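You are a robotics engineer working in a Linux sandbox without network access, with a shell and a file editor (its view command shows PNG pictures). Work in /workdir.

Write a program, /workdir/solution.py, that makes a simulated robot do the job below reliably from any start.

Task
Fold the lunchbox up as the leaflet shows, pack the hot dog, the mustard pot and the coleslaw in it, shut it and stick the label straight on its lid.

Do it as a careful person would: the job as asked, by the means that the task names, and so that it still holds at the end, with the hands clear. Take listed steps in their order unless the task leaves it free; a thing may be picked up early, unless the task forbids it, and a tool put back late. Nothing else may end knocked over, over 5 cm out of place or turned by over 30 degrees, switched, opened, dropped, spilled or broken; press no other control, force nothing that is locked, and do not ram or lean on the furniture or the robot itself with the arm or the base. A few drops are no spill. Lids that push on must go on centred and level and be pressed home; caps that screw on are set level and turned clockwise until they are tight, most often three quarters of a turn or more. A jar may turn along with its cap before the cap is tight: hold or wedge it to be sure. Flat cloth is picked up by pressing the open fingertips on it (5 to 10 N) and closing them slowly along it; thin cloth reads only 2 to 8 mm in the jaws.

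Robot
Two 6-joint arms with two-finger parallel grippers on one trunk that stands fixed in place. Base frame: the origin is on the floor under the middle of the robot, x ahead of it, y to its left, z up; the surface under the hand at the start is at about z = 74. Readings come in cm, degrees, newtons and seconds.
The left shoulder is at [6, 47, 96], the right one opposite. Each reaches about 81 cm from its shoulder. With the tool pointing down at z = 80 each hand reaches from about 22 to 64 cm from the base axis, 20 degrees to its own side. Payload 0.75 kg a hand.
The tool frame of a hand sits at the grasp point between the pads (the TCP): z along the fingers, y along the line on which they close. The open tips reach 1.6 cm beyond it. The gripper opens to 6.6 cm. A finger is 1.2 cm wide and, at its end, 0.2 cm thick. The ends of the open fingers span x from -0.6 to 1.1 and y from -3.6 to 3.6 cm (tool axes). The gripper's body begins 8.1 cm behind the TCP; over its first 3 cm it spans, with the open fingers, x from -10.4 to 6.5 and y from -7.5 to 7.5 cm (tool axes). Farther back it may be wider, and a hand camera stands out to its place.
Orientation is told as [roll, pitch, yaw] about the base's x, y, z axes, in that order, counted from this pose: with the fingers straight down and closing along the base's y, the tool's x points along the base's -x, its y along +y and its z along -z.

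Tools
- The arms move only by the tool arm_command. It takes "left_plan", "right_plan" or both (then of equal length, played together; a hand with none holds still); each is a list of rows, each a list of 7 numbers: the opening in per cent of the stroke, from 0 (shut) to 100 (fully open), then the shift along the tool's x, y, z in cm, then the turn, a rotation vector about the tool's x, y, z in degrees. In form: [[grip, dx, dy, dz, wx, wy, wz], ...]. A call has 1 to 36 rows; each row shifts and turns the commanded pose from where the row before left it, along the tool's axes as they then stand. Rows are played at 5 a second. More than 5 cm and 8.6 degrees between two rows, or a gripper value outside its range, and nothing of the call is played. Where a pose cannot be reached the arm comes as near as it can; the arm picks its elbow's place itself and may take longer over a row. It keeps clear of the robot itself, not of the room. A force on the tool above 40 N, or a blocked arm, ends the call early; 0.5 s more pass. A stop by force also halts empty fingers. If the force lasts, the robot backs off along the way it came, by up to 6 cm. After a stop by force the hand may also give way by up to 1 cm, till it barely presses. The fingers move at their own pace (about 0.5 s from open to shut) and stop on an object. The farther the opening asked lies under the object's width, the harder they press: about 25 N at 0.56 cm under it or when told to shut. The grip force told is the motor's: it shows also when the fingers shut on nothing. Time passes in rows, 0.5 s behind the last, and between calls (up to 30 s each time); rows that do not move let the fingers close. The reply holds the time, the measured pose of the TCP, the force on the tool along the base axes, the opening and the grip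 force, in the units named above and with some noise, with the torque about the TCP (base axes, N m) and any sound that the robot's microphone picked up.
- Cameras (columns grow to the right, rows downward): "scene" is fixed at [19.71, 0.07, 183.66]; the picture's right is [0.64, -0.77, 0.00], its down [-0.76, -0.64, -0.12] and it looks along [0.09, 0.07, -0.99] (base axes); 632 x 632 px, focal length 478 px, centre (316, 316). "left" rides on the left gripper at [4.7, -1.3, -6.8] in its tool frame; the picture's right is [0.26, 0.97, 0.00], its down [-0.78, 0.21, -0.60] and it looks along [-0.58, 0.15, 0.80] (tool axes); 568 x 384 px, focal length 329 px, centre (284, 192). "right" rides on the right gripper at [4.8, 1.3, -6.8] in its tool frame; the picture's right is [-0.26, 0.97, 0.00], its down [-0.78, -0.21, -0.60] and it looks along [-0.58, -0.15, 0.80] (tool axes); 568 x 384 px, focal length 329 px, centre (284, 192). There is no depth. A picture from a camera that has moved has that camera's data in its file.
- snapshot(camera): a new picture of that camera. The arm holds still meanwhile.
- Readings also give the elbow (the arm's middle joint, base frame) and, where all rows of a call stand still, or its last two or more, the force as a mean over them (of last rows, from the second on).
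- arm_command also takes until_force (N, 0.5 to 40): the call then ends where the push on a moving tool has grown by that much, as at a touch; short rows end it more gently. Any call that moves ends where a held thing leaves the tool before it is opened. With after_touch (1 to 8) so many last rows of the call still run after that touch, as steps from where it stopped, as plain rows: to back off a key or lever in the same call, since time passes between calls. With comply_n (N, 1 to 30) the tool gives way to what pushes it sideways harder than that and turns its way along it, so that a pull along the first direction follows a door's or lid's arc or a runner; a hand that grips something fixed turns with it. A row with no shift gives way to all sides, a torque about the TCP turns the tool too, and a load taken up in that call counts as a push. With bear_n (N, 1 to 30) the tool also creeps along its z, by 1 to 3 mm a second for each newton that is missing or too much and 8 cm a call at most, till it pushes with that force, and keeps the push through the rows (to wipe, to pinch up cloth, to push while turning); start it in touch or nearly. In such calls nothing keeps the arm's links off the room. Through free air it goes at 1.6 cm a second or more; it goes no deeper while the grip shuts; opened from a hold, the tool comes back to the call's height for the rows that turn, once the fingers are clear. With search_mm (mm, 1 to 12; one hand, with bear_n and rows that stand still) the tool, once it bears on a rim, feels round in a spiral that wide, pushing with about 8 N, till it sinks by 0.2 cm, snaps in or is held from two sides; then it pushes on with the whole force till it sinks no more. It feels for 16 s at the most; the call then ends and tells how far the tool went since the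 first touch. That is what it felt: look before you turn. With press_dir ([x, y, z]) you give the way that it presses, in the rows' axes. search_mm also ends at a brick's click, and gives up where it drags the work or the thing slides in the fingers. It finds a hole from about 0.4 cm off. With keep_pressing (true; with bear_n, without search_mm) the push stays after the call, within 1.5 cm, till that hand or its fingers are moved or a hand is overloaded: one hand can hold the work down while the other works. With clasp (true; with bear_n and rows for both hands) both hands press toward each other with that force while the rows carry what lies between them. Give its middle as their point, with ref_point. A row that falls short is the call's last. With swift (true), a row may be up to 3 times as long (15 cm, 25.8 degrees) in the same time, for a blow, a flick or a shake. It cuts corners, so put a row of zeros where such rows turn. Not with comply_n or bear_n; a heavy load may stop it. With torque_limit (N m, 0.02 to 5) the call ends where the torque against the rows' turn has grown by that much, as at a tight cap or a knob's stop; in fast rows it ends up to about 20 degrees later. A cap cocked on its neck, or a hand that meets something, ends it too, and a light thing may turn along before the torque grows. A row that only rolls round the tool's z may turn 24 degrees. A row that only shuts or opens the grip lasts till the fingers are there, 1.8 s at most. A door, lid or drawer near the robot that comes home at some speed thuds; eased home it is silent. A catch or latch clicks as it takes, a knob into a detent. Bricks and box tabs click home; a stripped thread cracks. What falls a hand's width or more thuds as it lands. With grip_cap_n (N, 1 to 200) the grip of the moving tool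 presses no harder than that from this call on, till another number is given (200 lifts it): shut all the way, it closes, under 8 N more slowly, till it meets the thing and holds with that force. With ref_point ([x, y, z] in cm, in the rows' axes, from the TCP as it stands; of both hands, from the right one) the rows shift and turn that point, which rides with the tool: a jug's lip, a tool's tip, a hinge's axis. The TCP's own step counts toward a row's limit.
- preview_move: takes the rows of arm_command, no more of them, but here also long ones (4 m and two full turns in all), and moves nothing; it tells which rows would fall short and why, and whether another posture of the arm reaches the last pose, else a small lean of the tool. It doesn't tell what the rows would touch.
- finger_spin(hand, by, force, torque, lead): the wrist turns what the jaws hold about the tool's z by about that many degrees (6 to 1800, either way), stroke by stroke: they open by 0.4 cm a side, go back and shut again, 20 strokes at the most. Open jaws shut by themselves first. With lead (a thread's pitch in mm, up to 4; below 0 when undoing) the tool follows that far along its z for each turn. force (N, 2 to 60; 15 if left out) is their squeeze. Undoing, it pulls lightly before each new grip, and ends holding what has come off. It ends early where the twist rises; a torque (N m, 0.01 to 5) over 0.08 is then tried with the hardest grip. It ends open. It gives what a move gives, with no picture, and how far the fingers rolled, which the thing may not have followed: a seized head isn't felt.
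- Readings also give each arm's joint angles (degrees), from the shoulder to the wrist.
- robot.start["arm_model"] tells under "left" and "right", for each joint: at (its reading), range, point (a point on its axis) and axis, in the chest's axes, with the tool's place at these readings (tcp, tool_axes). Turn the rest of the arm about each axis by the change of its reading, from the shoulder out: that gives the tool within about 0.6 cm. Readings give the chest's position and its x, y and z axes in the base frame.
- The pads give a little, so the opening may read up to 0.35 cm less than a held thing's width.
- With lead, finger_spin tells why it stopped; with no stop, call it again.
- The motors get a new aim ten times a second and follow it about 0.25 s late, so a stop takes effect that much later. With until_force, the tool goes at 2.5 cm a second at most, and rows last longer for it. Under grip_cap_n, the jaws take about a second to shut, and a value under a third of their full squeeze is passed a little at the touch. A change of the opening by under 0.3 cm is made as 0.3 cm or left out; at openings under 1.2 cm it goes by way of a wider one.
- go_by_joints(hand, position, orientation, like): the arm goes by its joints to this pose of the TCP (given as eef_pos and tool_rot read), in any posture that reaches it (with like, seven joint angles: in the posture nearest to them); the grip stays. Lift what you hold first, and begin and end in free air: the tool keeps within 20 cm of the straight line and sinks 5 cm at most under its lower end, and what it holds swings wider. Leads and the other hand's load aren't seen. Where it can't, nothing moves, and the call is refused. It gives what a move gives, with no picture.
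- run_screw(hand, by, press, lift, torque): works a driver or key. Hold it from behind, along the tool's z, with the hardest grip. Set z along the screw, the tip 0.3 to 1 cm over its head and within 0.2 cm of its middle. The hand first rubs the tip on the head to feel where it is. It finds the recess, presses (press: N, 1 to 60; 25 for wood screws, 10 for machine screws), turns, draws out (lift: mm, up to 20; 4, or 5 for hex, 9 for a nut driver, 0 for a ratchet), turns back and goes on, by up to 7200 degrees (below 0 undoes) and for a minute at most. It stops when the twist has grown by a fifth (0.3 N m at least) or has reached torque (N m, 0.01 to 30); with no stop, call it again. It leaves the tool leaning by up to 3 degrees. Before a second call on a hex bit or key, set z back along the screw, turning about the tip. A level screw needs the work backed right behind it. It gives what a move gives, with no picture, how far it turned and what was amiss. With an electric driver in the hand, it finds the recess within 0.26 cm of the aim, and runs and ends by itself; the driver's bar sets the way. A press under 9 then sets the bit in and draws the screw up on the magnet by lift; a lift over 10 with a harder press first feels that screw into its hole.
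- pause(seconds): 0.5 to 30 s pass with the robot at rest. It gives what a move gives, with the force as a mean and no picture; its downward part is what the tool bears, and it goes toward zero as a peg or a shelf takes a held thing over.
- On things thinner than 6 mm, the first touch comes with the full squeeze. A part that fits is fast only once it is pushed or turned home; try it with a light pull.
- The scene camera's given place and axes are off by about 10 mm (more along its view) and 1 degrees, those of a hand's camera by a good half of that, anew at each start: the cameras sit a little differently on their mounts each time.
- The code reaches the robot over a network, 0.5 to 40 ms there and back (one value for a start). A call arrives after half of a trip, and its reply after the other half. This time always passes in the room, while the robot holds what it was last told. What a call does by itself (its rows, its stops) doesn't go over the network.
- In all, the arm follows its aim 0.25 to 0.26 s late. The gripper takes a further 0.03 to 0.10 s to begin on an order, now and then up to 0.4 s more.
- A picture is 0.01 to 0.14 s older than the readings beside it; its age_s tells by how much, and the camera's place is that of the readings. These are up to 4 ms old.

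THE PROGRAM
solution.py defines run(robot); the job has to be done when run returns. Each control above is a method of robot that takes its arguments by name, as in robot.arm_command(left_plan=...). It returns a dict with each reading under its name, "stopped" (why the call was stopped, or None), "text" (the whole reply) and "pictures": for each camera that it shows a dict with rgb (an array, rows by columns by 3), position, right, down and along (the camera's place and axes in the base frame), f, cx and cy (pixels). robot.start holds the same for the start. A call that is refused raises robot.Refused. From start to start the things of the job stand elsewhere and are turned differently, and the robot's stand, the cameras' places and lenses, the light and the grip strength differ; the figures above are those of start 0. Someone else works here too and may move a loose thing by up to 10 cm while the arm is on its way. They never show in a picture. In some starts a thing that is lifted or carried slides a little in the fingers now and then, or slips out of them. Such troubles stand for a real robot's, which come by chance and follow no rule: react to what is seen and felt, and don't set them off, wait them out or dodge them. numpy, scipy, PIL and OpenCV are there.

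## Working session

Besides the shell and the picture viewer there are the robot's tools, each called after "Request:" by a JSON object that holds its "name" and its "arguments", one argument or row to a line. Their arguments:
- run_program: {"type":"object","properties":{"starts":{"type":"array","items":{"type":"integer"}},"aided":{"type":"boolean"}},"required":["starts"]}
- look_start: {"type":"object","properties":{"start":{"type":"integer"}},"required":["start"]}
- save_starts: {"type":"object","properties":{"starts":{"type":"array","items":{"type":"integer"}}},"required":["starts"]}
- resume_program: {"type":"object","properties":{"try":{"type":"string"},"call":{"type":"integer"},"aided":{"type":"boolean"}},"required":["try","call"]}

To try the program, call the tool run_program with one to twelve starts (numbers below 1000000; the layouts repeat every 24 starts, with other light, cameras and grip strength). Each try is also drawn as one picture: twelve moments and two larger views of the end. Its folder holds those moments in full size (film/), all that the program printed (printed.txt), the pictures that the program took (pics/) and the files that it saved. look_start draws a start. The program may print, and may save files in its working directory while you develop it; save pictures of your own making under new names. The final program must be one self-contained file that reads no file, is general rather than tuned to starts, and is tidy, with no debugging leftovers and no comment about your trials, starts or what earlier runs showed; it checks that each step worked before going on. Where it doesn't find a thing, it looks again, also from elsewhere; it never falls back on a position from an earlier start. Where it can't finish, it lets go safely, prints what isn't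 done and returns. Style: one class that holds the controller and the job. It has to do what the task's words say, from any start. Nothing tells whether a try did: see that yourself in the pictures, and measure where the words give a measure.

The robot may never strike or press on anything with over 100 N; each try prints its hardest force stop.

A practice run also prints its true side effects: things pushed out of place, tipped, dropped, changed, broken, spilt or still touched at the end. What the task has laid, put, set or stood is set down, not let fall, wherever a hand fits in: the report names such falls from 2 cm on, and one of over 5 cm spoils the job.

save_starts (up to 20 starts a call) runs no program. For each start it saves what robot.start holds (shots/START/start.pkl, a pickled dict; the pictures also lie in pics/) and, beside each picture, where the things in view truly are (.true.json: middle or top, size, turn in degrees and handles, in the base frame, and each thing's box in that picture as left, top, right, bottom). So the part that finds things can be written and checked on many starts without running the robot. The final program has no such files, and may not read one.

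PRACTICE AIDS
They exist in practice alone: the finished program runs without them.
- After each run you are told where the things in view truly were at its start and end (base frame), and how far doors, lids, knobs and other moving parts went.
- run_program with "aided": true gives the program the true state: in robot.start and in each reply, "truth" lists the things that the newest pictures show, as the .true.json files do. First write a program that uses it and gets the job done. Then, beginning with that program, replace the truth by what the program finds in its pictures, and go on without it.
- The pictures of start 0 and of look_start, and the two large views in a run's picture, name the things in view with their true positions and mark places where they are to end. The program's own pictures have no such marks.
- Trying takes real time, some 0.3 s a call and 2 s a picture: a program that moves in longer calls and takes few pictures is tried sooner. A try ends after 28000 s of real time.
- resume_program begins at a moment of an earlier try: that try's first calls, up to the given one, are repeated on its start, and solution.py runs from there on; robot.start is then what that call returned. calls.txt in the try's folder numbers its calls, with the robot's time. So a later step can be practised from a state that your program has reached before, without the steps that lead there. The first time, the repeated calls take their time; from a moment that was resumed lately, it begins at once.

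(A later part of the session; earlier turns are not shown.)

Request:
{"name": "run_program", "arguments": {
  "starts": [73,76,83,85,86,88,89,92,94,77,78,79]
}}

```text
start 73: the program ran to its end; ended at 917 s after 510 calls; force stops 0; side effects: none; picture: runs/134_start73/film.png
truly, at the start (base frame, cm): lunchbox middle [29.9, 11.1, 74.2], turned -93.0 degrees; hot dog middle [36.6, 40.5, 76.0], turned -104.0 degrees; lunchbox inside top [30.3, 11.1, 74.3], turned -93.0 degrees; mustard pot middle [57.1, 27.6, 75.3], turned -62.0 degrees; coleslaw middle [48.3, 41.3, 75.7], turned -180.0 degrees; label middle [41.7, -33.7, 81.5], turned -79.0 degrees; lunchbox right outer wall middle [29.2, -2.3, 74.2], turned to 0.0 degrees (shut 90.0, open 0.0); lunchbox right wall top middle [29.0, -5.8, 74.2], turned to 0.0 degrees (shut 90.0, open 0.0); lunchbox right front ear middle [19.8, -1.2, 74.2], turned to -0.0 degrees (shut 90.0, open 0.0); lunchbox right inner wall middle [28.8, -9.3, 74.2], turned to 0.0 degrees (shut 90.0, open 0.0); lunchbox right back ear middle [38.7, -2.2, 74.1], turned to 0.0 degrees (shut 90.0, open 0.0); lunchbox front wall middle [20.4, 11.6, 74.2], turned to 0.0 degrees (shut 90.0, open 0.0); lunchbox back wall middle [39.5, 10.6, 74.1], turned to 0.0 degrees (shut 90.0, open 0.0); lunchbox left inner wall middle [31.0, 31.5, 74.2], turned to -0.0 degrees (shut 90.0, open 0.0); lunchbox left wall top middle [30.8, 28.1, 74.2], turned to -0.0 degrees (shut 90.0, open 0.0); lunchbox left outer wall middle [30.7, 24.6, 74.2], turned to 0.0 degrees (shut 90.0, open 0.0)
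truly, at the end (base frame, cm): label middle [38.5, 3.2, 80.4], turned -91.0 degrees; pink runner stone middle [35.0, -56.0, 74.9], turned -90.0 degrees; label feeder middle [44.3, -33.3, 77.7], turned -79.0 degrees; crank arm middle [43.1, -60.7, 76.8], turned -90.0 degrees; grey bed stone middle [35.0, -65.0, 74.9], turned -90.0 degrees; mill bridge middle [48.5, -61.5, 76.4], turned -90.0 degrees; parts rest middle [46.5, -61.5, 74.8], turned -90.0 degrees; lunchbox left wall top middle [38.6, 15.2, 80.5], turned to 82.4 degrees (shut 90.0, open 0.0); lunchbox left outer wall middle [38.6, 15.5, 77.3], turned to 89.6 degrees (shut 90.0, open 0.0); lunchbox left inner wall middle [38.5, 14.8, 77.4], turned to 96.9 degrees (shut 90.0, open 0.0); lunchbox left lid wing middle [38.6, 14.3, 77.9], turned to 91.3 degrees (shut 90.0, open 0.0); lunchbox lid middle [38.5, 5.2, 80.2], turned to 91.5 degrees (shut 90.0, open 0.0); lunchbox front wall middle [32.0, 5.3, 77.3], turned to 89.3 degrees (shut 90.0, open 0.0); lunchbox tuck flap middle [32.3, 5.2, 77.2], turned to 88.1 degrees (shut 90.0, open 0.0); lunchbox right wall top middle [38.2, -4.9, 80.4], turned to 93.3 degrees (shut 90.0, open 0.0)
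truly, parts that move: lunchbox right outer wall turns from 90 (shut) to 0 (open) degrees: 0 at the start, 0 to 90.4 on the way, 89.6 at the end; lunchbox right wall top turns from 90 (shut) to 0 (open) degrees: 0 at the start, 0 to 99.6 on the way, 93.3 at the end; lunchbox right front ear turns from 90 (shut) to 0 (open) degrees: -0 at the start, -22.3 to 143.6 on the way, 89.6 at the end; lunchbox right inner wall turns from 90 (shut) to 0 (open) degrees: 0 at the start, 0 to 108.8 on the way, 86.1 at the end; lunchbox right back ear turns from 90 (shut) to 0 (open) degrees: 0 at the start, -39.9 to 148.1 on the way, 89.6 at the end; lunchbox front wall turns from 90 (shut) to 0 (open) degrees: 0 at the start, 0 to 146 on the way, 89.3 at the end; lunchbox back wall turns from 90 (shut) to 0 (open) degrees: 0 at the start, -0.1 to 150.8 on the way, 90.6 at the end; lunchbox left inner wall turns from 90 (shut) to 0 (open) degrees: -0 at the start, -0 to 110 on the way, 96.9 at the end
The lunchbox is packed and labelled.

start 76: the program ran to its end; ended at 1009 s after 545 calls; force stops 0; side effects: none; picture: runs/134_start76/film.png
truly, at the start (base frame, cm): lunchbox middle [30.8, 11.4, 74.2], turned -73.0 degrees; hot dog middle [30.5, 39.3, 76.0], turned 45.0 degrees; mustard pot middle [45.0, 29.9, 75.6], turned 51.0 degrees; coleslaw middle [51.8, 44.0, 75.7], turned 136.0 degrees; label middle [43.4, -35.1, 81.5], turned -90.0 degrees; lunchbox right front ear middle [25.7, -3.7, 74.2], turned to -0.0 degrees (shut 90.0, open 0.0); lunchbox right outer wall middle [34.9, -1.5, 74.2], turned to 0.0 degrees (shut 90.0, open 0.0); lunchbox right wall top middle [35.9, -4.8, 74.2], turned to 0.0 degrees (shut 90.0, open 0.0);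 lunchbox left inner wall middle [24.7, 30.8, 74.2], turned to -0.0 degrees (shut 90.0, open 0.0); lunchbox right inner wall middle [37.0, -8.1, 74.2], turned to -0.0 degrees (shut 90.0, open 0.0); lunchbox left back ear middle [36.0, 26.5, 74.2], turned to 0.0 degrees (shut 90.0, open 0.0); lunchbox left lid wing middle [45.6, 28.1, 74.1], turned to -0.0 degrees (shut 90.0, open 0.0); lunchbox left wall top middle [25.7, 27.6, 74.2], turned to -0.0 degrees (shut 90.0, open 0.0); lunchbox front wall middle [21.8, 8.5, 74.2], turned to -0.0 degrees (shut 90.0, open 0.0); lunchbox right back ear middle [43.7, 1.9, 74.1], turned to 0.0 degrees (shut 90.0, open 0.0); lunchbox left outer wall middle [26.8, 24.2, 74.2], turned to 0.0 degrees (shut 90.0, open 0.0)
truly, at the end (base frame, cm): label middle [39.1, 5.8, 80.4], turned -91.0 degrees; pink runner stone middle [35.0, -56.0, 74.9], turned -90.0 degrees; label feeder middle [46.0, -35.1, 77.7], turned -90.0 degrees; crank arm middle [43.1, -60.7, 76.8], turned -90.0 degrees; lunchbox left wall top middle [39.2, 17.5, 80.5], turned to 83.7 degrees (shut 90.0, open 0.0); mill bridge middle [48.5, -61.5, 76.4], turned -90.0 degrees; parts rest middle [46.5, -61.5, 74.8], turned -90.0 degrees; lunchbox left outer wall middle [39.2, 17.8, 77.3], turned to 89.6 degrees (shut 90.0, open 0.0); lunchbox left inner wall middle [39.2, 17.1, 77.4], turned to 95.6 degrees (shut 90.0, open 0.0); lunchbox left lid wing middle [39.3, 16.6, 77.9], turned to 91.9 degrees (shut 90.0, open 0.0); lunchbox lid middle [39.2, 7.5, 80.2], turned to 91.4 degrees (shut 90.0, open 0.0); lunchbox front wall middle [32.7, 7.5, 77.3], turned to 89.3 degrees (shut 90.0, open 0.0); lunchbox tuck flap middle [33.0, 7.5, 77.2], turned to 88.1 degrees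 (shut 90.0, open 0.0)
truly, parts that move: lunchbox right front ear turns from 90 (shut) to 0 (open) degrees: -0 at the start, -25 to 143.9 on the way, 89.6 at the end; lunchbox right outer wall turns from 90 (shut) to 0 (open) degrees: 0 at the start, 0 to 90.4 on the way, 89.6 at the end; lunchbox right wall top turns from 90 (shut) to 0 (open) degrees: 0 at the start, 0 to 99.5 on the way, 83.7 at the end; lunchbox left inner wall turns from 90 (shut) to 0 (open) degrees: -0 at the start, -0 to 109.9 on the way, 95.6 at the end; lunchbox right inner wall turns from 90 (shut) to 0 (open) degrees: -0 at the start, -0 to 108 on the way, 95.6 at the end; lunchbox left back ear turns from 90 (shut) to 0 (open) degrees: 0 at the start, -41.1 to 147.9 on the way, 89.6 at the end; lunchbox left lid wing turns from 90 (shut) to 0 (open) degrees: -0 at the start, -27.8 to 155.4 on the way, 91.9 at the end; lunchbox left wall top turns from 90 (shut) to 0 (open) degrees: -0 at the start, -0 to 99.2 on the way, 83.7 at the end
While trying to lay the label on the lid: the label is not in the fingers
The lunchbox is packed and labelled.

start 83: the program ran to its end; ended at 1021 s after 578 calls; force stops 0; side effects: none; picture: runs/134_start83/film.png
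truly, at the start (base frame, cm): lunchbox middle [31.7, 8.8, 74.2], turned -69.0 degrees; hot dog middle [24.1, 39.4, 76.0], turned -60.0 degrees; lunchbox inside top [32.1, 9.0, 74.3], turned -69.0 degrees; mustard pot middle [45.7, 38.0, 75.3], turned -170.0 degrees; coleslaw middle [43.7, 28.5, 76.0], turned 70.0 degrees; label middle [39.1, -30.0, 81.5], turned -116.0 degrees; lunchbox front wall middle [22.8, 5.4, 74.2], turned to 0.0 degrees (shut 90.0, open 0.0); lunchbox right front ear middle [27.6, -6.6, 74.2], turned to -0.0 degrees (shut 90.0, open 0.0); lunchbox right outer wall middle [36.6, -3.7, 74.1], turned to 0.0 degrees (shut 90.0, open 0.0); lunchbox right wall top middle [37.9, -7.0, 74.1], turned to 0.0 degrees (shut 90.0, open 0.0); lunchbox back wall middle [40.6, 12.3, 74.2], turned to 0.0 degrees (shut 90.0, open 0.0); lunchbox right inner wall middle [39.2, -10.2, 74.1], turned to 0.0 degrees (shut 90.0, open 0.0); lunchbox right back ear middle [45.2, 0.3, 74.1], turned to 0.0 degrees (shut 90.0, open 0.0); lunchbox left front ear middle [18.3, 17.4, 74.2], turned to -0.0 degrees (shut 90.0, open 0.0); lunchbox left lid wing middle [45.3, 26.6, 74.1], turned to -0.0 degrees (shut 90.0, open 0.0); lunchbox left outer wall middle [26.8, 21.4, 74.2], turned to 0.0 degrees (shut 90.0, open 0.0)
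truly, at the end (base frame, cm): label middle [38.7, 3.7, 80.4], turned -91.0 degrees; thumb nut middle [25.0, -54.5, 74.8], turned 180.0 degrees; label feeder middle [41.5, -31.2, 77.7], turned -116.0 degrees; pink runner stone middle [35.0, -56.0, 74.9], turned -90.0 degrees; crank arm middle [43.1, -60.7, 76.8], turned -90.0 degrees; grey bed stone middle [35.0, -65.0, 74.9], turned -90.0 degrees; mill bridge middle [48.5, -61.5, 76.4], turned -90.0 degrees; parts rest middle [46.5, -61.5, 74.8], turned -90.0 degrees; lunchbox left wall top middle [38.7, 15.6, 80.5], turned to 82.1 degrees (shut 90.0, open 0.0); lunchbox left outer wall middle [38.8, 15.9, 77.3], turned to 89.6 degrees (shut 90.0, open 0.0); lunchbox left inner wall middle [38.7, 15.2, 77.4], turned to 97.2 degrees (shut 90.0, open 0.0); lunchbox left lid wing middle [38.8, 14.7, 77.9], turned to 92.3 degrees (shut 90.0, open 0.0); lunchbox lid middle [38.7, 5.6, 80.2], turned to 91.5 degrees (shut 90.0, open 0.0); lunchbox front wall middle [32.1, 5.7, 77.3], turned to 89.4 degrees (shut 90.0, open 0.0); lunchbox tuck flap middle [32.5, 5.7, 77.2], turned to 88.1 degrees (shut 90.0, open 0.0); lunchbox right wall top middle [38.4, -4.4, 80.4], turned to 93.2 degrees (shut 90.0, open 0.0)
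truly, parts that move: lunchbox front wall turns from 90 (shut) to 0 (open) degrees: 0 at the start, 0 to 147.1 on the way, 89.4 at the end; lunchbox right front ear turns from 90 (shut) to 0 (open) degrees: -0 at the start, -25.6 to 146.8 on the way, 89.6 at the end; lunchbox right outer wall turns from 90 (shut) to 0 (open) degrees: 0 at the start, 0 to 90.4 on the way, 89.6 at the end; lunchbox right wall top turns from 90 (shut) to 0 (open) degrees: 0 at the start, 0 to 99.5 on the way, 93.2 at the end; lunchbox back wall turns from 90 (shut) to 0 (open) degrees: 0 at the start, -0.1 to 153.1 on the way, 90.6 at the end; lunchbox right inner wall turns from 90 (shut) to 0 (open) degrees: 0 at the start, 0 to 108.4 on the way, 86.1 at the end; lunchbox right back ear turns from 90 (shut) to 0 (open) degrees: 0 at the start, -48.6 to 148.8 on the way, 89.6 at the end; lunchbox left front ear turns from 90 (shut) to 0 (open) degrees: -0 at the start, -25.6 to 150.2 on the way, 89.6 at the end
While trying to pack the hot dog: the hot dog is not in the fingers
The lunchbox is packed and labelled.

start 85: the program ran to its end; ended at 977 s after 549 calls; force stops 0; side effects: none; picture: runs/134_start85/film.png
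truly, at the start (base frame, cm): lunchbox middle [31.5, 4.3, 74.1], turned -112.0 degrees; hot dog middle [35.8, 41.4, 75.8], turned 69.0 degrees; lunchbox inside top [31.9, 4.1, 74.3], turned -112.0 degrees; mustard pot middle [57.2, 36.7, 75.3], turned -11.0 degrees; coleslaw middle [48.4, 29.8, 75.7], turned 4.0 degrees; label middle [33.5, -29.1, 81.5], turned -66.0 degrees; lunchbox left inner wall middle [39.0, 23.3, 74.1], turned to 0.0 degrees (shut 90.0, open 0.0); lunchbox left wall top middle [37.8, 20.1, 74.1], turned to 0.0 degrees (shut 90.0, open 0.0); lunchbox right outer wall middle [26.5, -8.3, 74.1], turned to 0.0 degrees (shut 90.0, open 0.0); lunchbox right wall top middle [25.2, -11.5, 74.1], turned to 0.0 degrees (shut 90.0, open 0.0); lunchbox right back ear middle [35.5, -11.1, 74.1], turned to 0.0 degrees (shut 90.0, open 0.0); lunchbox right front ear middle [18.0, -4.2, 74.1], turned to -0.0 degrees (shut 90.0, open 0.0); lunchbox left outer wall middle [36.5, 16.8, 74.1], turned to 0.0 degrees (shut 90.0, open 0.0); lunchbox back wall middle [40.4, 0.7, 74.1], turned to -0.0 degrees (shut 90.0, open 0.0); lunchbox front wall middle [22.6, 7.8, 74.1], turned to 0.0 degrees (shut 90.0, open 0.0); lunchbox right inner wall middle [23.9, -14.7, 74.1], turned to 0.0 degrees (shut 90.0, open 0.0)
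truly, at the end (base frame, cm): label middle [37.7, 4.3, 80.4], turned -89.0 degrees; label feeder middle [35.9, -28.0, 77.7], turned -66.0 degrees; pink runner stone middle [35.0, -56.0, 74.9], turned -90.0 degrees; crank arm middle [43.1, -60.7, 76.8], turned -90.0 degrees; grey bed stone middle [35.0, -65.0, 74.9], turned -90.0 degrees; lunchbox left wall top middle [37.4, 16.5, 80.5], turned to 82.5 degrees (shut 90.0, open 0.0); mill bridge middle [48.5, -61.5, 76.4], turned -90.0 degrees; parts rest middle [46.5, -61.5, 74.8], turned -90.0 degrees; lunchbox left outer wall middle [37.4, 16.9, 77.3], turned to 89.6 degrees (shut 90.0, open 0.0); lunchbox left inner wall middle [37.4, 16.1, 77.4], turned to 96.7 degrees (shut 90.0, open 0.0); lunchbox left lid wing middle [37.5, 15.7, 77.9], turned to 90.8 degrees (shut 90.0, open 0.0); lunchbox lid middle [37.6, 6.5, 80.2], turned to 91.5 degrees (shut 90.0, open 0.0); lunchbox front wall middle [31.1, 6.5, 77.3], turned to 89.3 degrees (shut 90.0, open 0.0); lunchbox tuck flap middle [31.4, 6.5, 77.2], turned to 88.1 degrees (shut 90.0, open 0.0)
truly, parts that move: lunchbox left inner wall turns from 90 (shut) to 0 (open) degrees: 0 at the start, 0 to 109.6 on the way, 96.7 at the end; lunchbox left wall top turns from 90 (shut) to 0 (open) degrees: 0 at the start, 0 to 99.5 on the way, 82.5 at the end; lunchbox right outer wall turns from 90 (shut) to 0 (open) degrees: 0 at the start, 0 to 90.4 on the way, 89.6 at the end; lunchbox right wall top turns from 90 (shut) to 0 (open) degrees: 0 at the start, 0 to 99.6 on the way, 87.1 at the end; lunchbox right back ear turns from 90 (shut) to 0 (open) degrees: 0 at the start, -39.1 to 149.8 on the way, 89.6 at the end; lunchbox right front ear turns from 90 (shut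) to 0 (open) degrees: -0 at the start, -26.9 to 143.5 on the way, 89.6 at the end; lunchbox left outer wall turns from 90 (shut) to 0 (open) degrees: 0 at the start, -0.1 to 90.4 on the way, 89.6 at the end; lunchbox back wall turns from 90 (shut) to 0 (open) degrees: -0 at the start, -0.1 to 150.7 on the way, 90.6 at the end
While trying to make room: the hot dog is not in the fingers
The lunchbox is packed and labelled.

start 86: the program ran to its end; ended at 918 s after 497 calls; force stops 0; side effects: none; picture: runs/134_start86/film.png
truly, at the start (base frame, cm): lunchbox middle [25.2, 5.8, 74.1], turned -87.0 degrees; hot dog middle [36.4, 40.1, 75.8], turned -82.0 degrees; lunchbox inside top [25.6, 5.9, 74.3], turned -87.0 degrees; mustard pot middle [46.4, 46.5, 75.3], turned -58.0 degrees; coleslaw middle [50.8, 29.3, 75.7], turned 95.0 degrees; label middle [43.5, -25.8, 81.5], turned -85.0 degrees; lunchbox right back ear middle [35.2, -6.6, 74.1], turned to 0.0 degrees (shut 90.0, open 0.0); lunchbox back wall middle [34.7, 6.3, 74.1], turned to -0.0 degrees (shut 90.0, open 0.0); lunchbox right lid wing middle [44.8, -4.8, 74.1], turned to 0.0 degrees (shut 90.0, open 0.0); lunchbox right outer wall middle [25.8, -7.6, 74.1], turned to 0.0 degrees (shut 90.0, open 0.0); lunchbox lid middle [44.1, 6.7, 74.1], turned to -0.0 degrees (shut 90.0, open 0.0); lunchbox right wall top middle [26.0, -11.1, 74.1], turned to 0.0 degrees (shut 90.0, open 0.0); lunchbox right inner wall middle [26.1, -14.6, 74.1], turned to 0.0 degrees (shut 90.0, open 0.0); lunchbox tuck flap middle [53.1, 7.2, 74.1], turned to -0.0 degrees (shut 90.0, open 0.0); lunchbox left back ear middle [34.0, 19.1, 74.1], turned to 0.0 degrees (shut 90.0, open 0.0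); lunchbox left inner wall middle [24.2, 26.2, 74.1], turned to 0.0 degrees (shut 90.0, open 0.0)
truly, at the end (base frame, cm): label middle [37.7, 3.6, 80.4], turned -89.0 degrees; thumb nut middle [25.0, -54.5, 74.8], turned 180.0 degrees; pink runner stone middle [35.0, -56.0, 74.9], turned -90.0 degrees; crank arm middle [43.1, -60.7, 76.8], turned -90.0 degrees; grey bed stone middle [35.0, -65.0, 74.9], turned -90.0 degrees; label feeder middle [46.1, -25.6, 77.7], turned -85.0 degrees; mill bridge middle [48.5, -61.5, 76.4], turned -90.0 degrees; parts rest middle [46.5, -61.5, 74.8], turned -90.0 degrees; lunchbox left wall top middle [37.5, 15.6, 80.5], turned to 82.9 degrees (shut 90.0, open 0.0); lunchbox left outer wall middle [37.5, 15.9, 77.3], turned to 89.6 degrees (shut 90.0, open 0.0); lunchbox left inner wall middle [37.5, 15.2, 77.4], turned to 96.4 degrees (shut 90.0, open 0.0); lunchbox left lid wing middle [37.5, 14.6, 77.9], turned to 92.8 degrees (shut 90.0, open 0.0); lunchbox lid middle [37.6, 5.5, 80.2], turned to 91.5 degrees (shut 90.0, open 0.0); lunchbox front wall middle [31.1, 5.5, 77.3], turned to 89.3 degrees (shut 90.0, open 0.0); lunchbox tuck flap middle [31.4, 5.5, 77.2], turned to 88.1 degrees (shut 90.0, open 0.0); lunchbox right wall top middle [37.6, -4.5, 80.4], turned to 94.0 degrees (shut 90.0, open 0.0)
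truly, parts that move: lunchbox right back ear turns from 90 (shut) to 0 (open) degrees: 0 at the start, -30.9 to 148.4 on the way, 89.6 at the end; lunchbox back wall turns from 90 (shut) to 0 (open) degrees: -0 at the start, -0.1 to 148.7 on the way, 90.7 at the end; lunchbox right lid wing turns from 90 (shut) to 0 (open) degrees: 0 at the start, -9.9 to 155.3 on the way, 92.2 at the end; lunchbox right outer wall turns from 90 (shut) to 0 (open) degrees: 0 at the start, 0 to 90.4 on the way, 89.6 at the end; lunchbox lid turns from 90 (shut) to 0 (open) degrees: -0 at the start, -3.3 to 91.5 on the way, 91.5 at the end; lunchbox right wall top turns from 90 (shut) to 0 (open) degrees: 0 at the start, 0 to 99.6 on the way, 94 at the end; lunchbox right inner wall turns from 90 (shut) to 0 (open) degrees: 0 at the start, -0.1 to 107.2 on the way, 85.3 at the end; lunchbox tuck flap turns from 90 (shut) to 0 (open) degrees: -0 at the start, -0 to 116.4 on the way, 88.1 at the end
The lunchbox is packed and labelled.

start 88: the program ran to its end; ended at 961 s after 567 calls; force stops 0; side effects: none; picture: runs/134_start88/film.png
truly, at the start (base frame, cm): lunchbox middle [33.1, 5.2, 74.1], turned -57.0 degrees; hot dog middle [34.5, 36.4, 75.8], turned -6.0 degrees; lunchbox inside top [33.4, 5.4, 74.3], turned -57.0 degrees; mustard pot middle [47.0, 40.4, 75.3], turned 85.0 degrees; coleslaw middle [56.0, 36.5, 75.7], turned -40.0 degrees; label middle [35.9, -30.5, 81.5], turned -123.0 degrees; lunchbox left back ear middle [33.9, 21.1, 74.1], turned to 0.0 degrees (shut 90.0, open 0.0); lunchbox left lid wing middle [42.6, 25.3, 74.1], turned to 0.0 degrees (shut 90.0, open 0.0); lunchbox left inner wall middle [21.8, 22.2, 74.1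], turned to 0.0 degrees (shut 90.0, open 0.0); lunchbox left wall top middle [23.7, 19.4, 74.1], turned to 0.0 degrees (shut 90.0, open 0.0); lunchbox left outer wall middle [25.6, 16.5, 74.1], turned to 0.0 degrees (shut 90.0, open 0.0); lunchbox front wall middle [25.1, 0.0, 74.1], turned to 0.0 degrees (shut 90.0, open 0.0); lunchbox right front ear middle [32.3, -10.7, 74.1], turned to -0.0 degrees (shut 90.0, open 0.0); lunchbox back wall middle [41.1, 10.5, 74.1], turned to -0.0 degrees (shut 90.0, open 0.0); lunchbox lid middle [48.9, 15.6, 74.1], turned to -0.0 degrees (shut 90.0, open 0.0); lunchbox right outer wall middle [40.5, -6.1, 74.1], turned to 0.0 degrees (shut 90.0, open 0.0)
truly, at the end (base frame, cm): label middle [38.1, 3.7, 80.4], turned -92.0 degrees; label feeder middle [38.0, -31.9, 77.7], turned -123.0 degrees; pink runner stone middle [35.0, -56.0, 74.9], turned -90.0 degrees; crank arm middle [43.1, -60.7, 76.8], turned -90.0 degrees; grey bed stone middle [35.0, -65.0, 74.9], turned -90.0 degrees; mill bridge middle [48.5, -61.5, 76.4], turned -90.0 degrees; parts rest middle [46.5, -61.5, 74.8], turned -90.0 degrees; lunchbox left wall top middle [38.4, 15.5, 80.5], turned to 82.6 degrees (shut 90.0, open 0.0); lunchbox left outer wall middle [38.4, 15.9, 77.3], turned to 89.6 degrees (shut 90.0, open 0.0); lunchbox left inner wall middle [38.4, 15.1, 77.4], turned to 96.6 degrees (shut 90.0, open 0.0); lunchbox left lid wing middle [38.4, 14.6, 77.9], turned to 91.6 degrees (shut 90.0, open 0.0); lunchbox lid middle [38.3, 5.5, 80.2], turned to 91.5 degrees (shut 90.0, open 0.0); lunchbox front wall middle [31.8, 5.6, 77.3], turned to 89.3 degrees (shut 90.0, open 0.0); lunchbox right wall top middle [38.1, -4.5, 80.4], turned to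 91.2 degrees (shut 90.0, open 0.0); lunchbox tuck flap middle [32.1, 5.6, 77.2], turned to 88.1 degrees (shut 90.0, open 0.0)
truly, parts that move: lunchbox left back ear turns from 90 (shut) to 0 (open) degrees: 0 at the start, -48 to 145.9 on the way, 89.6 at the end; lunchbox left lid wing turns from 90 (shut) to 0 (open) degrees: 0 at the start, -27.4 to 154.8 on the way, 91.6 at the end; lunchbox left inner wall turns from 90 (shut) to 0 (open) degrees: 0 at the start, 0 to 110.4 on the way, 96.6 at the end; lunchbox left wall top turns from 90 (shut) to 0 (open) degrees: 0 at the start, 0 to 98.5 on the way, 82.6 at the end; lunchbox left outer wall turns from 90 (shut) to 0 (open) degrees: 0 at the start, 0 to 90 on the way, 89.6 at the end; lunchbox front wall turns from 90 (shut) to 0 (open) degrees: 0 at the start, 0 to 147.4 on the way, 89.3 at the end; lunchbox right front ear turns from 90 (shut) to 0 (open) degrees: -0 at the start, -26.4 to 149.4 on the way, 89.6 at the end; lunchbox back wall turns from 90 (shut) to 0 (open) degrees: -0 at the start, -0.1 to 153 on the way, 90.6 at the end
The lunchbox is packed and labelled.

start 89: the program ran to its end; ended at 969 s after 538 calls; force stops 0; side effects: none; picture: runs/134_start89/film.png
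truly, at the start (base frame, cm): lunchbox middle [33.1, 7.6, 74.2], turned -115.0 degrees; hot dog middle [35.5, 35.6, 75.9], turned 152.0 degrees; lunchbox inside top [33.4, 7.4, 74.3], turned -115.0 degrees; mustard pot middle [60.4, 29.5, 75.3], turned -81.0 degrees; coleslaw middle [50.0, 45.8, 75.7], turned -71.0 degrees; label middle [43.9, -35.9, 81.5], turned -54.0 degrees; lunchbox right outer wall middle [27.4, -4.6, 74.2], turned to -0.0 degrees (shut 90.0, open 0.0); lunchbox right wall top middle [25.9, -7.8, 74.2], turned to -0.0 degrees (shut 90.0, open 0.0); lunchbox right front ear middle [19.1, -0.1, 74.1], turned to 0.0 degrees (shut 90.0, open 0.0); lunchbox right back ear middle [36.2, -8.0, 74.2], turned to -0.0 degrees (shut 90.0, open 0.0); lunchbox right inner wall middle [24.5, -10.9, 74.2], turned to -0.0 degrees (shut 90.0, open 0.0); lunchbox front wall middle [24.4, 11.6, 74.1], turned to 0.0 degrees (shut 90.0, open 0.0); lunchbox back wall middle [41.7, 3.6, 74.2], turned to -0.0 degrees (shut 90.0, open 0.0); lunchbox right lid wing middle [45.5, -10.9, 74.1], turned to 0.0 degrees (shut 90.0, open 0.0); lunchbox lid middle [50.2, -0.4, 74.2], turned to 0.0 degrees (shut 90.0, open 0.0); lunchbox left outer wall middle [38.7, 19.9, 74.2], turned to 0.0 degrees (shut 90.0, open 0.0)
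truly, at the end (base frame, cm): lunchbox middle [38.1, 5.7, 74.1], turned -90.0 degrees; label middle [38.2, 3.7, 80.4], turned -90.0 degrees; pink runner stone middle [35.0, -56.0, 74.9], turned -90.0 degrees; label feeder middle [46.0, -34.4, 77.7], turned -54.0 degrees; crank arm middle [43.1, -60.7, 76.8], turned -90.0 degrees; grey bed stone middle [35.0, -65.0, 74.9], turned -90.0 degrees; mill bridge middle [48.5, -61.5, 76.4], turned -90.0 degrees; parts rest middle [46.5, -61.5, 74.8], turned -90.0 degrees; lunchbox left wall top middle [38.1, 15.7, 80.5], turned to 83.5 degrees (shut 90.0, open 0.0); lunchbox left outer wall middle [38.1, 16.0, 77.3], turned to 89.6 degrees (shut 90.0, open 0.0); lunchbox left inner wall middle [38.1, 15.3, 77.4], turned to 95.8 degrees (shut 90.0, open 0.0); lunchbox left lid wing middle [38.2, 14.8, 77.9], turned to 92.8 degrees (shut 90.0, open 0.0); lunchbox lid middle [38.2, 5.7, 80.2], turned to 91.5 degrees (shut 90.0, open 0.0); lunchbox front wall middle [31.7, 5.7, 77.3], turned to 89.4 degrees (shut 90.0, open 0.0); lunchbox tuck flap middle [32.0, 5.7, 77.2], turned to 88.1 degrees (shut 90.0, open 0.0); lunchbox right wall top middle [38.2, -4.3, 80.4], turned to 94.1 degrees (shut 90.0, open 0.0)
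truly, parts that move: lunchbox right outer wall turns from 90 (shut) to 0 (open) degrees: -0 at the start, -0 to 90.4 on the way, 89.6 at the end; lunchbox right wall top turns from 90 (shut) to 0 (open) degrees: -0 at the start, -0 to 99.5 on the way, 94.1 at the end; lunchbox right front ear turns from 90 (shut) to 0 (open) degrees: 0 at the start, -24.2 to 149.5 on the way, 89.6 at the end; lunchbox right back ear turns from 90 (shut) to 0 (open) degrees: -0 at the start, -45.2 to 146.6 on the way, 89.6 at the end; lunchbox right inner wall turns from 90 (shut) to 0 (open) degrees: -0 at the start, -0 to 105.7 on the way, 85.3 at the end; lunchbox front wall turns from 90 (shut) to 0 (open) degrees: 0 at the start, 0 to 146.7 on the way, 89.4 at the end; lunchbox back wall turns from 90 (shut) to 0 (open) degrees: -0 at the start, -0.1 to 152.2 on the way, 90.6 at the end; lunchbox right lid wing turns from 90 (shut) to 0 (open) degrees: 0 at the start, -11.7 to 155.4 on the way, 92.6 at the end
The lunchbox is packed and labelled.

start 92: the program ran to its end; ended at 966 s after 541 calls; force stops 0; side effects: none; picture: runs/134_start92/film.png
truly, at the start (base frame, cm): lunchbox middle [26.5, 2.7, 74.1], turned -96.0 degrees; hot dog middle [32.3, 37.6, 75.8], turned 149.0 degrees; lunchbox inside top [26.9, 2.7, 74.3], turned -96.0 degrees; mustard pot middle [56.6, 33.5, 75.3], turned 33.0 degrees; coleslaw middle [48.9, 46.1, 75.7], turned -163.0 degrees; label middle [36.8, -27.9, 81.5], turned -66.0 degrees; lunchbox back wall middle [36.1, 1.8, 74.1], turned to -0.0 degrees (shut 90.0, open 0.0); lunchbox left inner wall middle [28.6, 23.1, 74.1], turned to 0.0 degrees (shut 90.0, open 0.0); lunchbox right outer wall middle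 [25.2, -10.7, 74.1], turned to 0.0 degrees (shut 90.0, open 0.0); lunchbox right back ear middle [34.6, -11.0, 74.1], turned to 0.0 degrees (shut 90.0, open 0.0); lunchbox front wall middle [17.1, 3.7, 74.1], turned to 0.0 degrees (shut 90.0, open 0.0); lunchbox right wall top middle [24.8, -14.2, 74.1], turned to 0.0 degrees (shut 90.0, open 0.0); lunchbox left wall top middle [28.2, 19.6, 74.1], turned to 0.0 degrees (shut 90.0, open 0.0); lunchbox lid middle [45.4, 0.8, 74.1], turned to -0.0 degrees (shut 90.0, open 0.0); lunchbox right inner wall middle [24.5, -17.6, 74.1], turned to 0.0 degrees (shut 90.0, open 0.0); lunchbox left back ear middle [37.2, 14.6, 74.1], turned to 0.0 degrees (shut 90.0, open 0.0)
truly, at the end (base frame, cm): label middle [37.9, 4.2, 80.4], turned -89.0 degrees; thumb nut middle [25.0, -54.5, 74.8], turned 180.0 degrees; pink runner stone middle [35.0, -56.0, 74.9], turned -90.0 degrees; label feeder middle [39.2, -26.8, 77.7], turned -66.0 degrees; crank arm middle [43.1, -60.7, 76.8], turned -90.0 degrees; grey bed stone middle [35.0, -65.0, 74.9], turned -90.0 degrees; mill bridge middle [48.5, -61.5, 76.4], turned -90.0 degrees; parts rest middle [46.5, -61.5, 74.8], turned -90.0 degrees; lunchbox left wall top middle [37.8, 16.1, 80.5], turned to 82.4 degrees (shut 90.0, open 0.0); lunchbox left outer wall middle [37.8, 16.4, 77.3], turned to 89.6 degrees (shut 90.0, open 0.0); lunchbox left inner wall middle [37.8, 15.7, 77.4], turned to 96.9 degrees (shut 90.0, open 0.0); lunchbox left lid wing middle [37.8, 15.2, 77.9], turned to 91.1 degrees (shut 90.0, open 0.0); lunchbox lid middle [37.9, 6.1, 80.2], turned to 91.5 degrees (shut 90.0, open 0.0); lunchbox front wall middle [31.4, 6.0, 77.3], turned to 89.3 degrees (shut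 90.0, open 0.0); lunchbox tuck flap middle [31.7, 6.0, 77.2], turned to 88.1 degrees (shut 90.0, open 0.0); lunchbox right wall top middle [37.8, -4.0, 80.4], turned to 93.6 degrees (shut 90.0, open 0.0)
truly, parts that move: lunchbox back wall turns from 90 (shut) to 0 (open) degrees: -0 at the start, -0.1 to 151.3 on the way, 90.7 at the end; lunchbox left inner wall turns from 90 (shut) to 0 (open) degrees: 0 at the start, 0 to 110.6 on the way, 96.9 at the end; lunchbox right outer wall turns from 90 (shut) to 0 (open) degrees: 0 at the start, 0 to 90.4 on the way, 89.6 at the end; lunchbox right back ear turns from 90 (shut) to 0 (open) degrees: 0 at the start, -41.7 to 148.8 on the way, 89.6 at the end; lunchbox front wall turns from 90 (shut) to 0 (open) degrees: 0 at the start, 0 to 147.4 on the way, 89.3 at the end; lunchbox right wall top turns from 90 (shut) to 0 (open) degrees: 0 at the start, 0 to 99.6 on the way, 93.6 at the end; lunchbox left wall top turns from 90 (shut) to 0 (open) degrees: 0 at the start, 0 to 98.3 on the way, 82.4 at the end; lunchbox lid turns from 90 (shut) to 0 (open) degrees: -0 at the start, -3.5 to 91.5 on the way, 91.5 at the end
While trying to pack the mustard pot: the mustard pot is not in the box
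The lunchbox is packed and labelled.

start 94: the program ran to its end; ended at 938 s after 537 calls; force stops 0; side effects: none; picture: runs/134_start94/film.png
truly, at the start (base frame, cm): lunchbox middle [26.1, 17.8, 74.1], turned -83.0 degrees; hot dog middle [33.6, 45.3, 75.8], turned -34.0 degrees; lunchbox inside top [26.5, 17.8, 74.3], turned -83.0 degrees; mustard pot middle [65.4, 38.6, 75.3], turned -6.0 degrees; coleslaw middle [54.3, 36.6, 75.7], turned 170.0 degrees; label middle [33.1, -30.3, 81.5], turned -112.0 degrees; lunchbox right outer wall middle [27.8, 4.4, 74.1], turned to 0.0 degrees (shut 90.0, open 0.0); lunchbox right wall top middle [28.2, 0.9, 74.1], turned to 0.0 degrees (shut 90.0, open 0.0); lunchbox right inner wall middle [28.6, -2.5, 74.1], turned to 0.0 degrees (shut 90.0, open 0.0); lunchbox right back ear middle [37.0, 6.2, 74.1], turned to 0.0 degrees (shut 90.0, open 0.0); lunchbox right front ear middle [18.3, 3.9, 74.1], turned to -0.0 degrees (shut 90.0, open 0.0); lunchbox back wall middle [35.6, 19.0, 74.1], turned to -0.0 degrees (shut 90.0, open 0.0); lunchbox front wall middle [16.7, 16.6, 74.1], turned to 0.0 degrees (shut 90.0, open 0.0); lunchbox right lid wing middle [46.4, 8.7, 74.1], turned to 0.0 degrees (shut 90.0, open 0.0); lunchbox left back ear middle [33.9, 31.7, 74.1], turned to 0.0 degrees (shut 90.0, open 0.0); lunchbox lid middle [44.9, 20.1, 74.1], turned to -0.0 degrees (shut 90.0, open 0.0)
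truly, at the end (base frame, cm): lunchbox middle [38.0, 5.9, 74.1], turned -89.0 degrees; label middle [38.2, 4.1, 80.4], turned -88.0 degrees; thumb nut middle [25.0, -49.5, 74.8], turned 180.0 degrees; label feeder middle [35.5, -31.3, 77.7], turned -112.0 degrees; pink runner stone middle [35.0, -51.0, 74.9], turned -90.0 degrees; thumb nut middle [25.0, -55.5, 74.8], turned 180.0 degrees; crank arm middle [43.1, -55.7, 76.8], turned -90.0 degrees; grey bed stone middle [35.0, -60.0, 74.9], turned -90.0 degrees; catch cup middle [26.0, -63.0, 76.7], turned -90.0 degrees; mill bridge middle [48.5, -56.5, 76.4], turned -90.0 degrees; parts rest middle [46.5, -56.5, 74.8], turned -90.0 degrees; lunchbox left wall top middle [37.9, 15.9, 80.5], turned to 82.3 degrees (shut 90.0, open 0.0); lunchbox left outer wall middle [37.9, 16.2, 77.3], turned to 89.6 degrees (shut 90.0, open 0.0); lunchbox left inner wall middle [37.9, 15.5, 77.4], turned to 97.0 degrees (shut 90.0, open 0.0); lunchbox left lid wing middle [38.0, 15.0, 77.9], turned to 91.4 degrees (shut 90.0, open 0.0); lunchbox lid middle [38.1, 5.9, 80.2], turned to 91.5 degrees (shut 90.0, open 0.0)
truly, parts that move: lunchbox right outer wall turns from 90 (shut) to 0 (open) degrees: 0 at the start, 0 to 90.4 on the way, 89.6 at the end; lunchbox right wall top turns from 90 (shut) to 0 (open) degrees: 0 at the start, 0 to 99.6 on the way, 94 at the end; lunchbox right inner wall turns from 90 (shut) to 0 (open) degrees: 0 at the start, 0 to 107.9 on the way, 85.4 at the end; lunchbox right back ear turns from 90 (shut) to 0 (open) degrees: 0 at the start, -46.5 to 150.1 on the way, 89.6 at the end; lunchbox right front ear turns from 90 (shut) to 0 (open) degrees: -0 at the start, -24.1 to 148.1 on the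 way, 89.6 at the end; lunchbox back wall turns from 90 (shut) to 0 (open) degrees: -0 at the start, -0.1 to 152.5 on the way, 90.6 at the end; lunchbox front wall turns from 90 (shut) to 0 (open) degrees: 0 at the start, 0 to 146.6 on the way, 89.3 at the end; lunchbox right lid wing turns from 90 (shut) to 0 (open) degrees: 0 at the start, -10 to 155.1 on the way, 92.4 at the end
The lunchbox is packed and labelled.

start 77: the program ran to its end; ended at 896 s after 492 calls; force stops 0; side effects: none; picture: runs/134_start77/film.png
truly, at the start (base frame, cm): lunchbox middle [28.4, 3.4, 74.1], turned -85.0 degrees; hot dog middle [28.0, 33.9, 75.8], turned -180.0 degrees; lunchbox inside top [28.8, 3.4, 74.3], turned -85.0 degrees; mustard pot middle [44.0, 47.1, 75.3], turned 131.0 degrees; coleslaw middle [42.8, 35.3, 75.7], turned 57.0 degrees; label middle [31.0, -33.8, 81.5], turned -111.0 degrees; lunchbox left inner wall middle [26.6, 23.7, 74.1], turned to 0.0 degrees (shut 90.0, open 0.0); lunchbox left wall top middle [26.9, 20.3, 74.1], turned to 0.0 degrees (shut 90.0, open 0.0); lunchbox right outer wall middle [29.6, -10.1, 74.1], turned to 0.0 degrees (shut 90.0, open 0.0); lunchbox back wall middle [37.9, 4.2, 74.1], turned to -0.0 degrees (shut 90.0, open 0.0); lunchbox front wall middle [18.9, 2.6, 74.1], turned to 0.0 degrees (shut 90.0, open 0.0); lunchbox left back ear middle [36.7, 17.0, 74.1], turned to 0.0 degrees (shut 90.0, open 0.0); lunchbox left outer wall middle [27.2, 16.8, 74.1], turned to 0.0 degrees (shut 90.0, open 0.0); lunchbox right back ear middle [38.9, -8.6, 74.1], turned to 0.0 degrees (shut 90.0, open 0.0); lunchbox right wall top middle [29.9, -13.5, 74.1], turned to 0.0 degrees (shut 90.0, open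 0.0); lunchbox right front ear middle [20.1, -10.2, 74.1], turned to -0.0 degrees (shut 90.0, open 0.0)
truly, at the end (base frame, cm): label middle [38.4, 3.5, 80.4], turned -89.0 degrees; label feeder middle [33.5, -34.7, 77.7], turned -111.0 degrees; pink runner stone middle [35.0, -56.0, 74.9], turned -90.0 degrees; crank arm middle [43.1, -60.7, 76.8], turned -90.0 degrees; grey bed stone middle [35.0, -65.0, 74.9], turned -90.0 degrees; mill bridge middle [48.5, -61.5, 76.4], turned -90.0 degrees; parts rest middle [46.5, -61.5, 74.8], turned -90.0 degrees; lunchbox left wall top middle [38.4, 15.4, 80.5], turned to 82.2 degrees (shut 90.0, open 0.0); lunchbox left outer wall middle [38.4, 15.8, 77.3], turned to 89.6 degrees (shut 90.0, open 0.0); lunchbox left inner wall middle [38.4, 15.1, 77.4], turned to 97.1 degrees (shut 90.0, open 0.0); lunchbox left lid wing middle [38.4, 14.5, 77.9], turned to 91.8 degrees (shut 90.0, open 0.0); lunchbox lid middle [38.6, 5.4, 80.2], turned to 91.5 degrees (shut 90.0, open 0.0); lunchbox front wall middle [32.1, 5.3, 77.3], turned to 89.4 degrees (shut 90.0, open 0.0); lunchbox tuck flap middle [32.4, 5.3, 77.2], turned to 88.1 degrees (shut 90.0, open 0.0); lunchbox right wall top middle [38.6, -4.6, 80.4], turned to 93.5 degrees (shut 90.0, open 0.0)
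truly, parts that move: lunchbox left inner wall turns from 90 (shut) to 0 (open) degrees: 0 at the start, 0 to 110 on the way, 97.1 at the end; lunchbox left wall top turns from 90 (shut) to 0 (open) degrees: 0 at the start, 0 to 98.1 on the way, 82.2 at the end; lunchbox right outer wall turns from 90 (shut) to 0 (open) degrees: 0 at the start, 0 to 90.4 on the way, 89.6 at the end; lunchbox back wall turns from 90 (shut) to 0 (open) degrees: -0 at the start, -0 to 152.6 on the way, 90.6 at the end; lunchbox front wall turns from 90 (shut) to 0 (open) degrees: 0 at the start, 0 to 147.5 on the way, 89.4 at the end; lunchbox left back ear turns from 90 (shut) to 0 (open) degrees: 0 at the start, -46.7 to 146.7 on the way, 89.6 at the end; lunchbox left outer wall turns from 90 (shut) to 0 (open) degrees: 0 at the start, 0 to 90 on the way, 89.6 at the end; lunchbox right back ear turns from 90 (shut) to 0 (open) degrees: 0 at the start, -46.7 to 150.6 on the way, 89.6 at the end
The lunchbox is packed and labelled.

start 78: the program ran to its end; ended at 930 s after 529 calls; force stops 0; side effects: none; picture: runs/134_start78/film.png
truly, at the start (base frame, cm): lunchbox middle [30.9, 14.9, 74.2], turned -93.0 degrees; hot dog middle [38.7, 40.9, 76.0], turned -126.0 degrees; lunchbox inside top [31.3, 14.9, 74.3], turned -93.0 degrees; mustard pot middle [52.1, 29.2, 75.5], turned 106.0 degrees; coleslaw middle [53.5, 41.0, 75.7], turned 58.0 degrees; label middle [33.7, -33.0, 81.5], turned -98.0 degrees; lunchbox right outer wall middle [30.1, 1.5, 74.2], turned to 0.0 degrees (shut 90.0, open 0.0); lunchbox right wall top middle [29.9, -2.0, 74.2], turned to -0.0 degrees (shut 90.0, open 0.0); lunchbox right inner wall middle [29.7, -5.5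, 74.2], turned to -0.0 degrees (shut 90.0, open 0.0); lunchbox right front ear middle [20.7, 2.7, 74.2], turned to -0.0 degrees (shut 90.0, open 0.0); lunchbox right back ear middle [39.5, 1.5, 74.1], turned to 0.0 degrees (shut 90.0, open 0.0); lunchbox left inner wall middle [32.1, 35.3, 74.2], turned to -0.0 degrees (shut 90.0, open 0.0); lunchbox left wall top middle [31.9, 31.9, 74.2], turned to -0.0 degrees (shut 90.0, open 0.0); lunchbox left outer wall middle [31.7, 28.4, 74.2], turned to 0.0 degrees (shut 90.0, open 0.0); lunchbox front wall middle [21.4, 15.5, 74.2], turned to -0.0 degrees (shut 90.0, open 0.0); lunchbox back wall middle [40.4, 14.3, 74.2], turned to 0.0 degrees (shut 90.0, open 0.0)
truly, at the end (base frame, cm): lunchbox middle [38.0, 6.0, 74.1], turned -90.0 degrees; label middle [38.1, 4.3, 80.4], turned -90.0 degrees; label feeder middle [36.2, -33.4, 77.7], turned -98.0 degrees; pink runner stone middle [35.0, -56.0, 74.9], turned -90.0 degrees; crank arm middle [43.1, -60.7, 76.8], turned -90.0 degrees; mill bridge middle [48.5, -61.5, 76.4], turned -90.0 degrees; parts rest middle [46.5, -61.5, 74.8], turned -90.0 degrees; lunchbox left wall top middle [38.0, 16.0, 80.5], turned to 81.7 degrees (shut 90.0, open 0.0); lunchbox left outer wall middle [38.0, 16.4, 77.3], turned to 89.6 degrees (shut 90.0, open 0.0); lunchbox left inner wall middle [38.0, 15.7, 77.4], turned to 97.6 degrees (shut 90.0, open 0.0); lunchbox left lid wing middle [38.1, 15.2, 77.9], turned to 90.3 degrees (shut 90.0, open 0.0); lunchbox lid middle [38.1, 6.0, 80.2], turned to 91.5 degrees (shut 90.0, open 0.0); lunchbox front wall middle [31.6, 6.0, 77.3], turned to 89.4 degrees (shut 90.0, open 0.0); lunchbox tuck flap middle [31.9, 6.0, 77.2], turned to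 88.1 degrees (shut 90.0, open 0.0)
truly, parts that move: lunchbox right outer wall turns from 90 (shut) to 0 (open) degrees: 0 at the start, 0 to 90.4 on the way, 89.6 at the end; lunchbox right wall top turns from 90 (shut) to 0 (open) degrees: -0 at the start, -0 to 99.6 on the way, 90.2 at the end; lunchbox right inner wall turns from 90 (shut) to 0 (open) degrees: -0 at the start, -0 to 103.7 on the way, 89.2 at the end; lunchbox right front ear turns from 90 (shut) to 0 (open) degrees: -0 at the start, -27.9 to 149.9 on the way, 89.6 at the end; lunchbox right back ear turns from 90 (shut) to 0 (open) degrees: 0 at the start, -44.1 to 149.1 on the way, 89.6 at the end; lunchbox left inner wall turns from 90 (shut) to 0 (open) degrees: -0 at the start, -0 to 110 on the way, 97.6 at the end; lunchbox left wall top turns from 90 (shut) to 0 (open) degrees: -0 at the start, -0 to 99.1 on the way, 81.7 at the end; lunchbox left outer wall turns from 90 (shut) to 0 (open) degrees: 0 at the start, 0 to 90.3 on the way, 89.6 at the end
The lunchbox is packed and labelled.

start 79: the program ran to its end; ended at 439 s after 355 calls; force stops 0; side effects: none; picture: runs/134_start79/film.png
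truly, at the start (base frame, cm): lunchbox middle [33.2, 6.5, 74.1], turned -76.0 degrees; hot dog middle [29.1, 36.6, 75.8], turned -22.0 degrees; lunchbox inside top [33.6, 6.6, 74.3], turned -76.0 degrees; mustard pot middle [43.1, 29.3, 75.3], turned -20.0 degrees; coleslaw middle [43.0, 44.9, 75.7], turned -3.0 degrees; label middle [45.7, -31.7, 81.5], turned -66.0 degrees; lunchbox front wall middle [24.0, 4.1, 74.1], turned to 0.0 degrees (shut 90.0, open 0.0); lunchbox right front ear middle [27.2, -8.3, 74.1], turned to -0.0 degrees (shut 90.0, open 0.0); lunchbox right outer wall middle [36.5, -6.6, 74.1], turned to 0.0 degrees (shut 90.0, open 0.0); lunchbox right wall top middle [37.4, -10.0, 74.1], turned to 0.0 degrees (shut 90.0, open 0.0); lunchbox right inner wall middle [38.2, -13.3, 74.1], turned to 0.0 degrees (shut 90.0, open 0.0); lunchbox back wall middle [42.5, 8.9, 74.1], turned to -0.0 degrees (shut 90.0, open 0.0); lunchbox right back ear middle [45.5, -3.6, 74.1], turned to 0.0 degrees (shut 90.0, open 0.0); lunchbox left outer wall middle [29.8, 19.6, 74.1], turned to 0.0 degrees (shut 90.0, open 0.0); lunchbox left back ear middle [39.1, 21.3, 74.1], turned to 0.0 degrees (shut 90.0, open 0.0); lunchbox left wall top middle [29.0, 22.9, 74.1], turned to 0.0 degrees (shut 90.0, open 0.0)
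truly, at the end (base frame, cm): lunchbox middle [31.3, 6.8, 74.2], turned -87.0 degrees; hot dog middle [58.3, 46.6, 75.8], turned 0.0 degrees; lunchbox inside top [31.7, 6.8, 74.3], turned -87.0 degrees; mustard pot middle [34.3, 46.1, 75.3], turned -21.0 degrees; coleslaw middle [43.0, 44.9, 75.7], turned -3.0 degrees; label middle [45.7, -31.7, 81.5], turned -66.0 degrees; thumb nut middle [25.0, -54.5, 74.8], turned 180.0 degrees; pink runner stone middle [35.0, -56.0, 74.9], turned -90.0 degrees; lunchbox left inner wall middle [30.3, 27.1, 74.2], turned to -0.0 degrees (shut 90.0, open 0.0); crank arm middle [43.1, -60.7, 76.8], turned -90.0 degrees; label feeder middle [48.1, -30.6, 77.7], turned -66.0 degrees; grey bed stone middle [35.0, -65.0, 74.9], turned -90.0 degrees; lunchbox left wall top middle [30.5, 23.7, 74.2], turned to 0.5 degrees (shut 90.0, open 0.0); mill bridge middle [48.5, -61.5, 76.4], turned -90.0 degrees; parts rest middle [46.5, -61.5, 74.8], turned -90.0 degrees; lunchbox left outer wall middle [30.6, 20.2, 74.1], turned to -0.0 degrees (shut 90.0, open 0.0)
truly, parts that move: lunchbox front wall turns from 90 (shut) to 0 (open) degrees: 0 at the start, 0 to 0.1 on the way, 0.1 at the end; lunchbox right front ear turns from 90 (shut) to 0 (open) degrees: -0 at the start, -0 to -0 on the way, 0 at the end; lunchbox right outer wall turns from 90 (shut) to 0 (open) degrees: 0 at the start, 0 to 0 on the way, -0 at the end; lunchbox right wall top turns from 90 (shut) to 0 (open) degrees: 0 at the start, 0 to 0.2 on the way, 0.2 at the end; lunchbox right inner wall turns from 90 (shut) to 0 (open) degrees: 0 at the start, 0 to 0 on the way, -0 at the end; lunchbox back wall turns from 90 (shut) to 0 (open) degrees: -0 at the start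, -0 to -0 on the way, -0 at the end; lunchbox right back ear turns from 90 (shut) to 0 (open) degrees: 0 at the start, 0 to 0 on the way, 0 at the end; lunchbox left outer wall turns from 90 (shut) to 0 (open) degrees: 0 at the start, 0 to 0 on the way, -0 at the end
While trying to raise the back wall: the right arm would be at the end of a joint
While trying to raise the back wall: the right arm would be at the end of a joint
While trying to raise the back wall: the right arm would be at the end of a joint
While trying to raise the back wall: the right arm would be at the end of a joint
While trying to raise the back wall: the right arm would be at the end of a joint
Not done: raise the back wall, raise the front wall, fold the right ears, fold the left ears, lock the left side, lock the right side, pack the hot dog, pack the coleslaw, pack the mustard pot, fold the right wing, fold the left wing, fold the tuck flap, shut the lid, lay the label on the lid, press the label on
```

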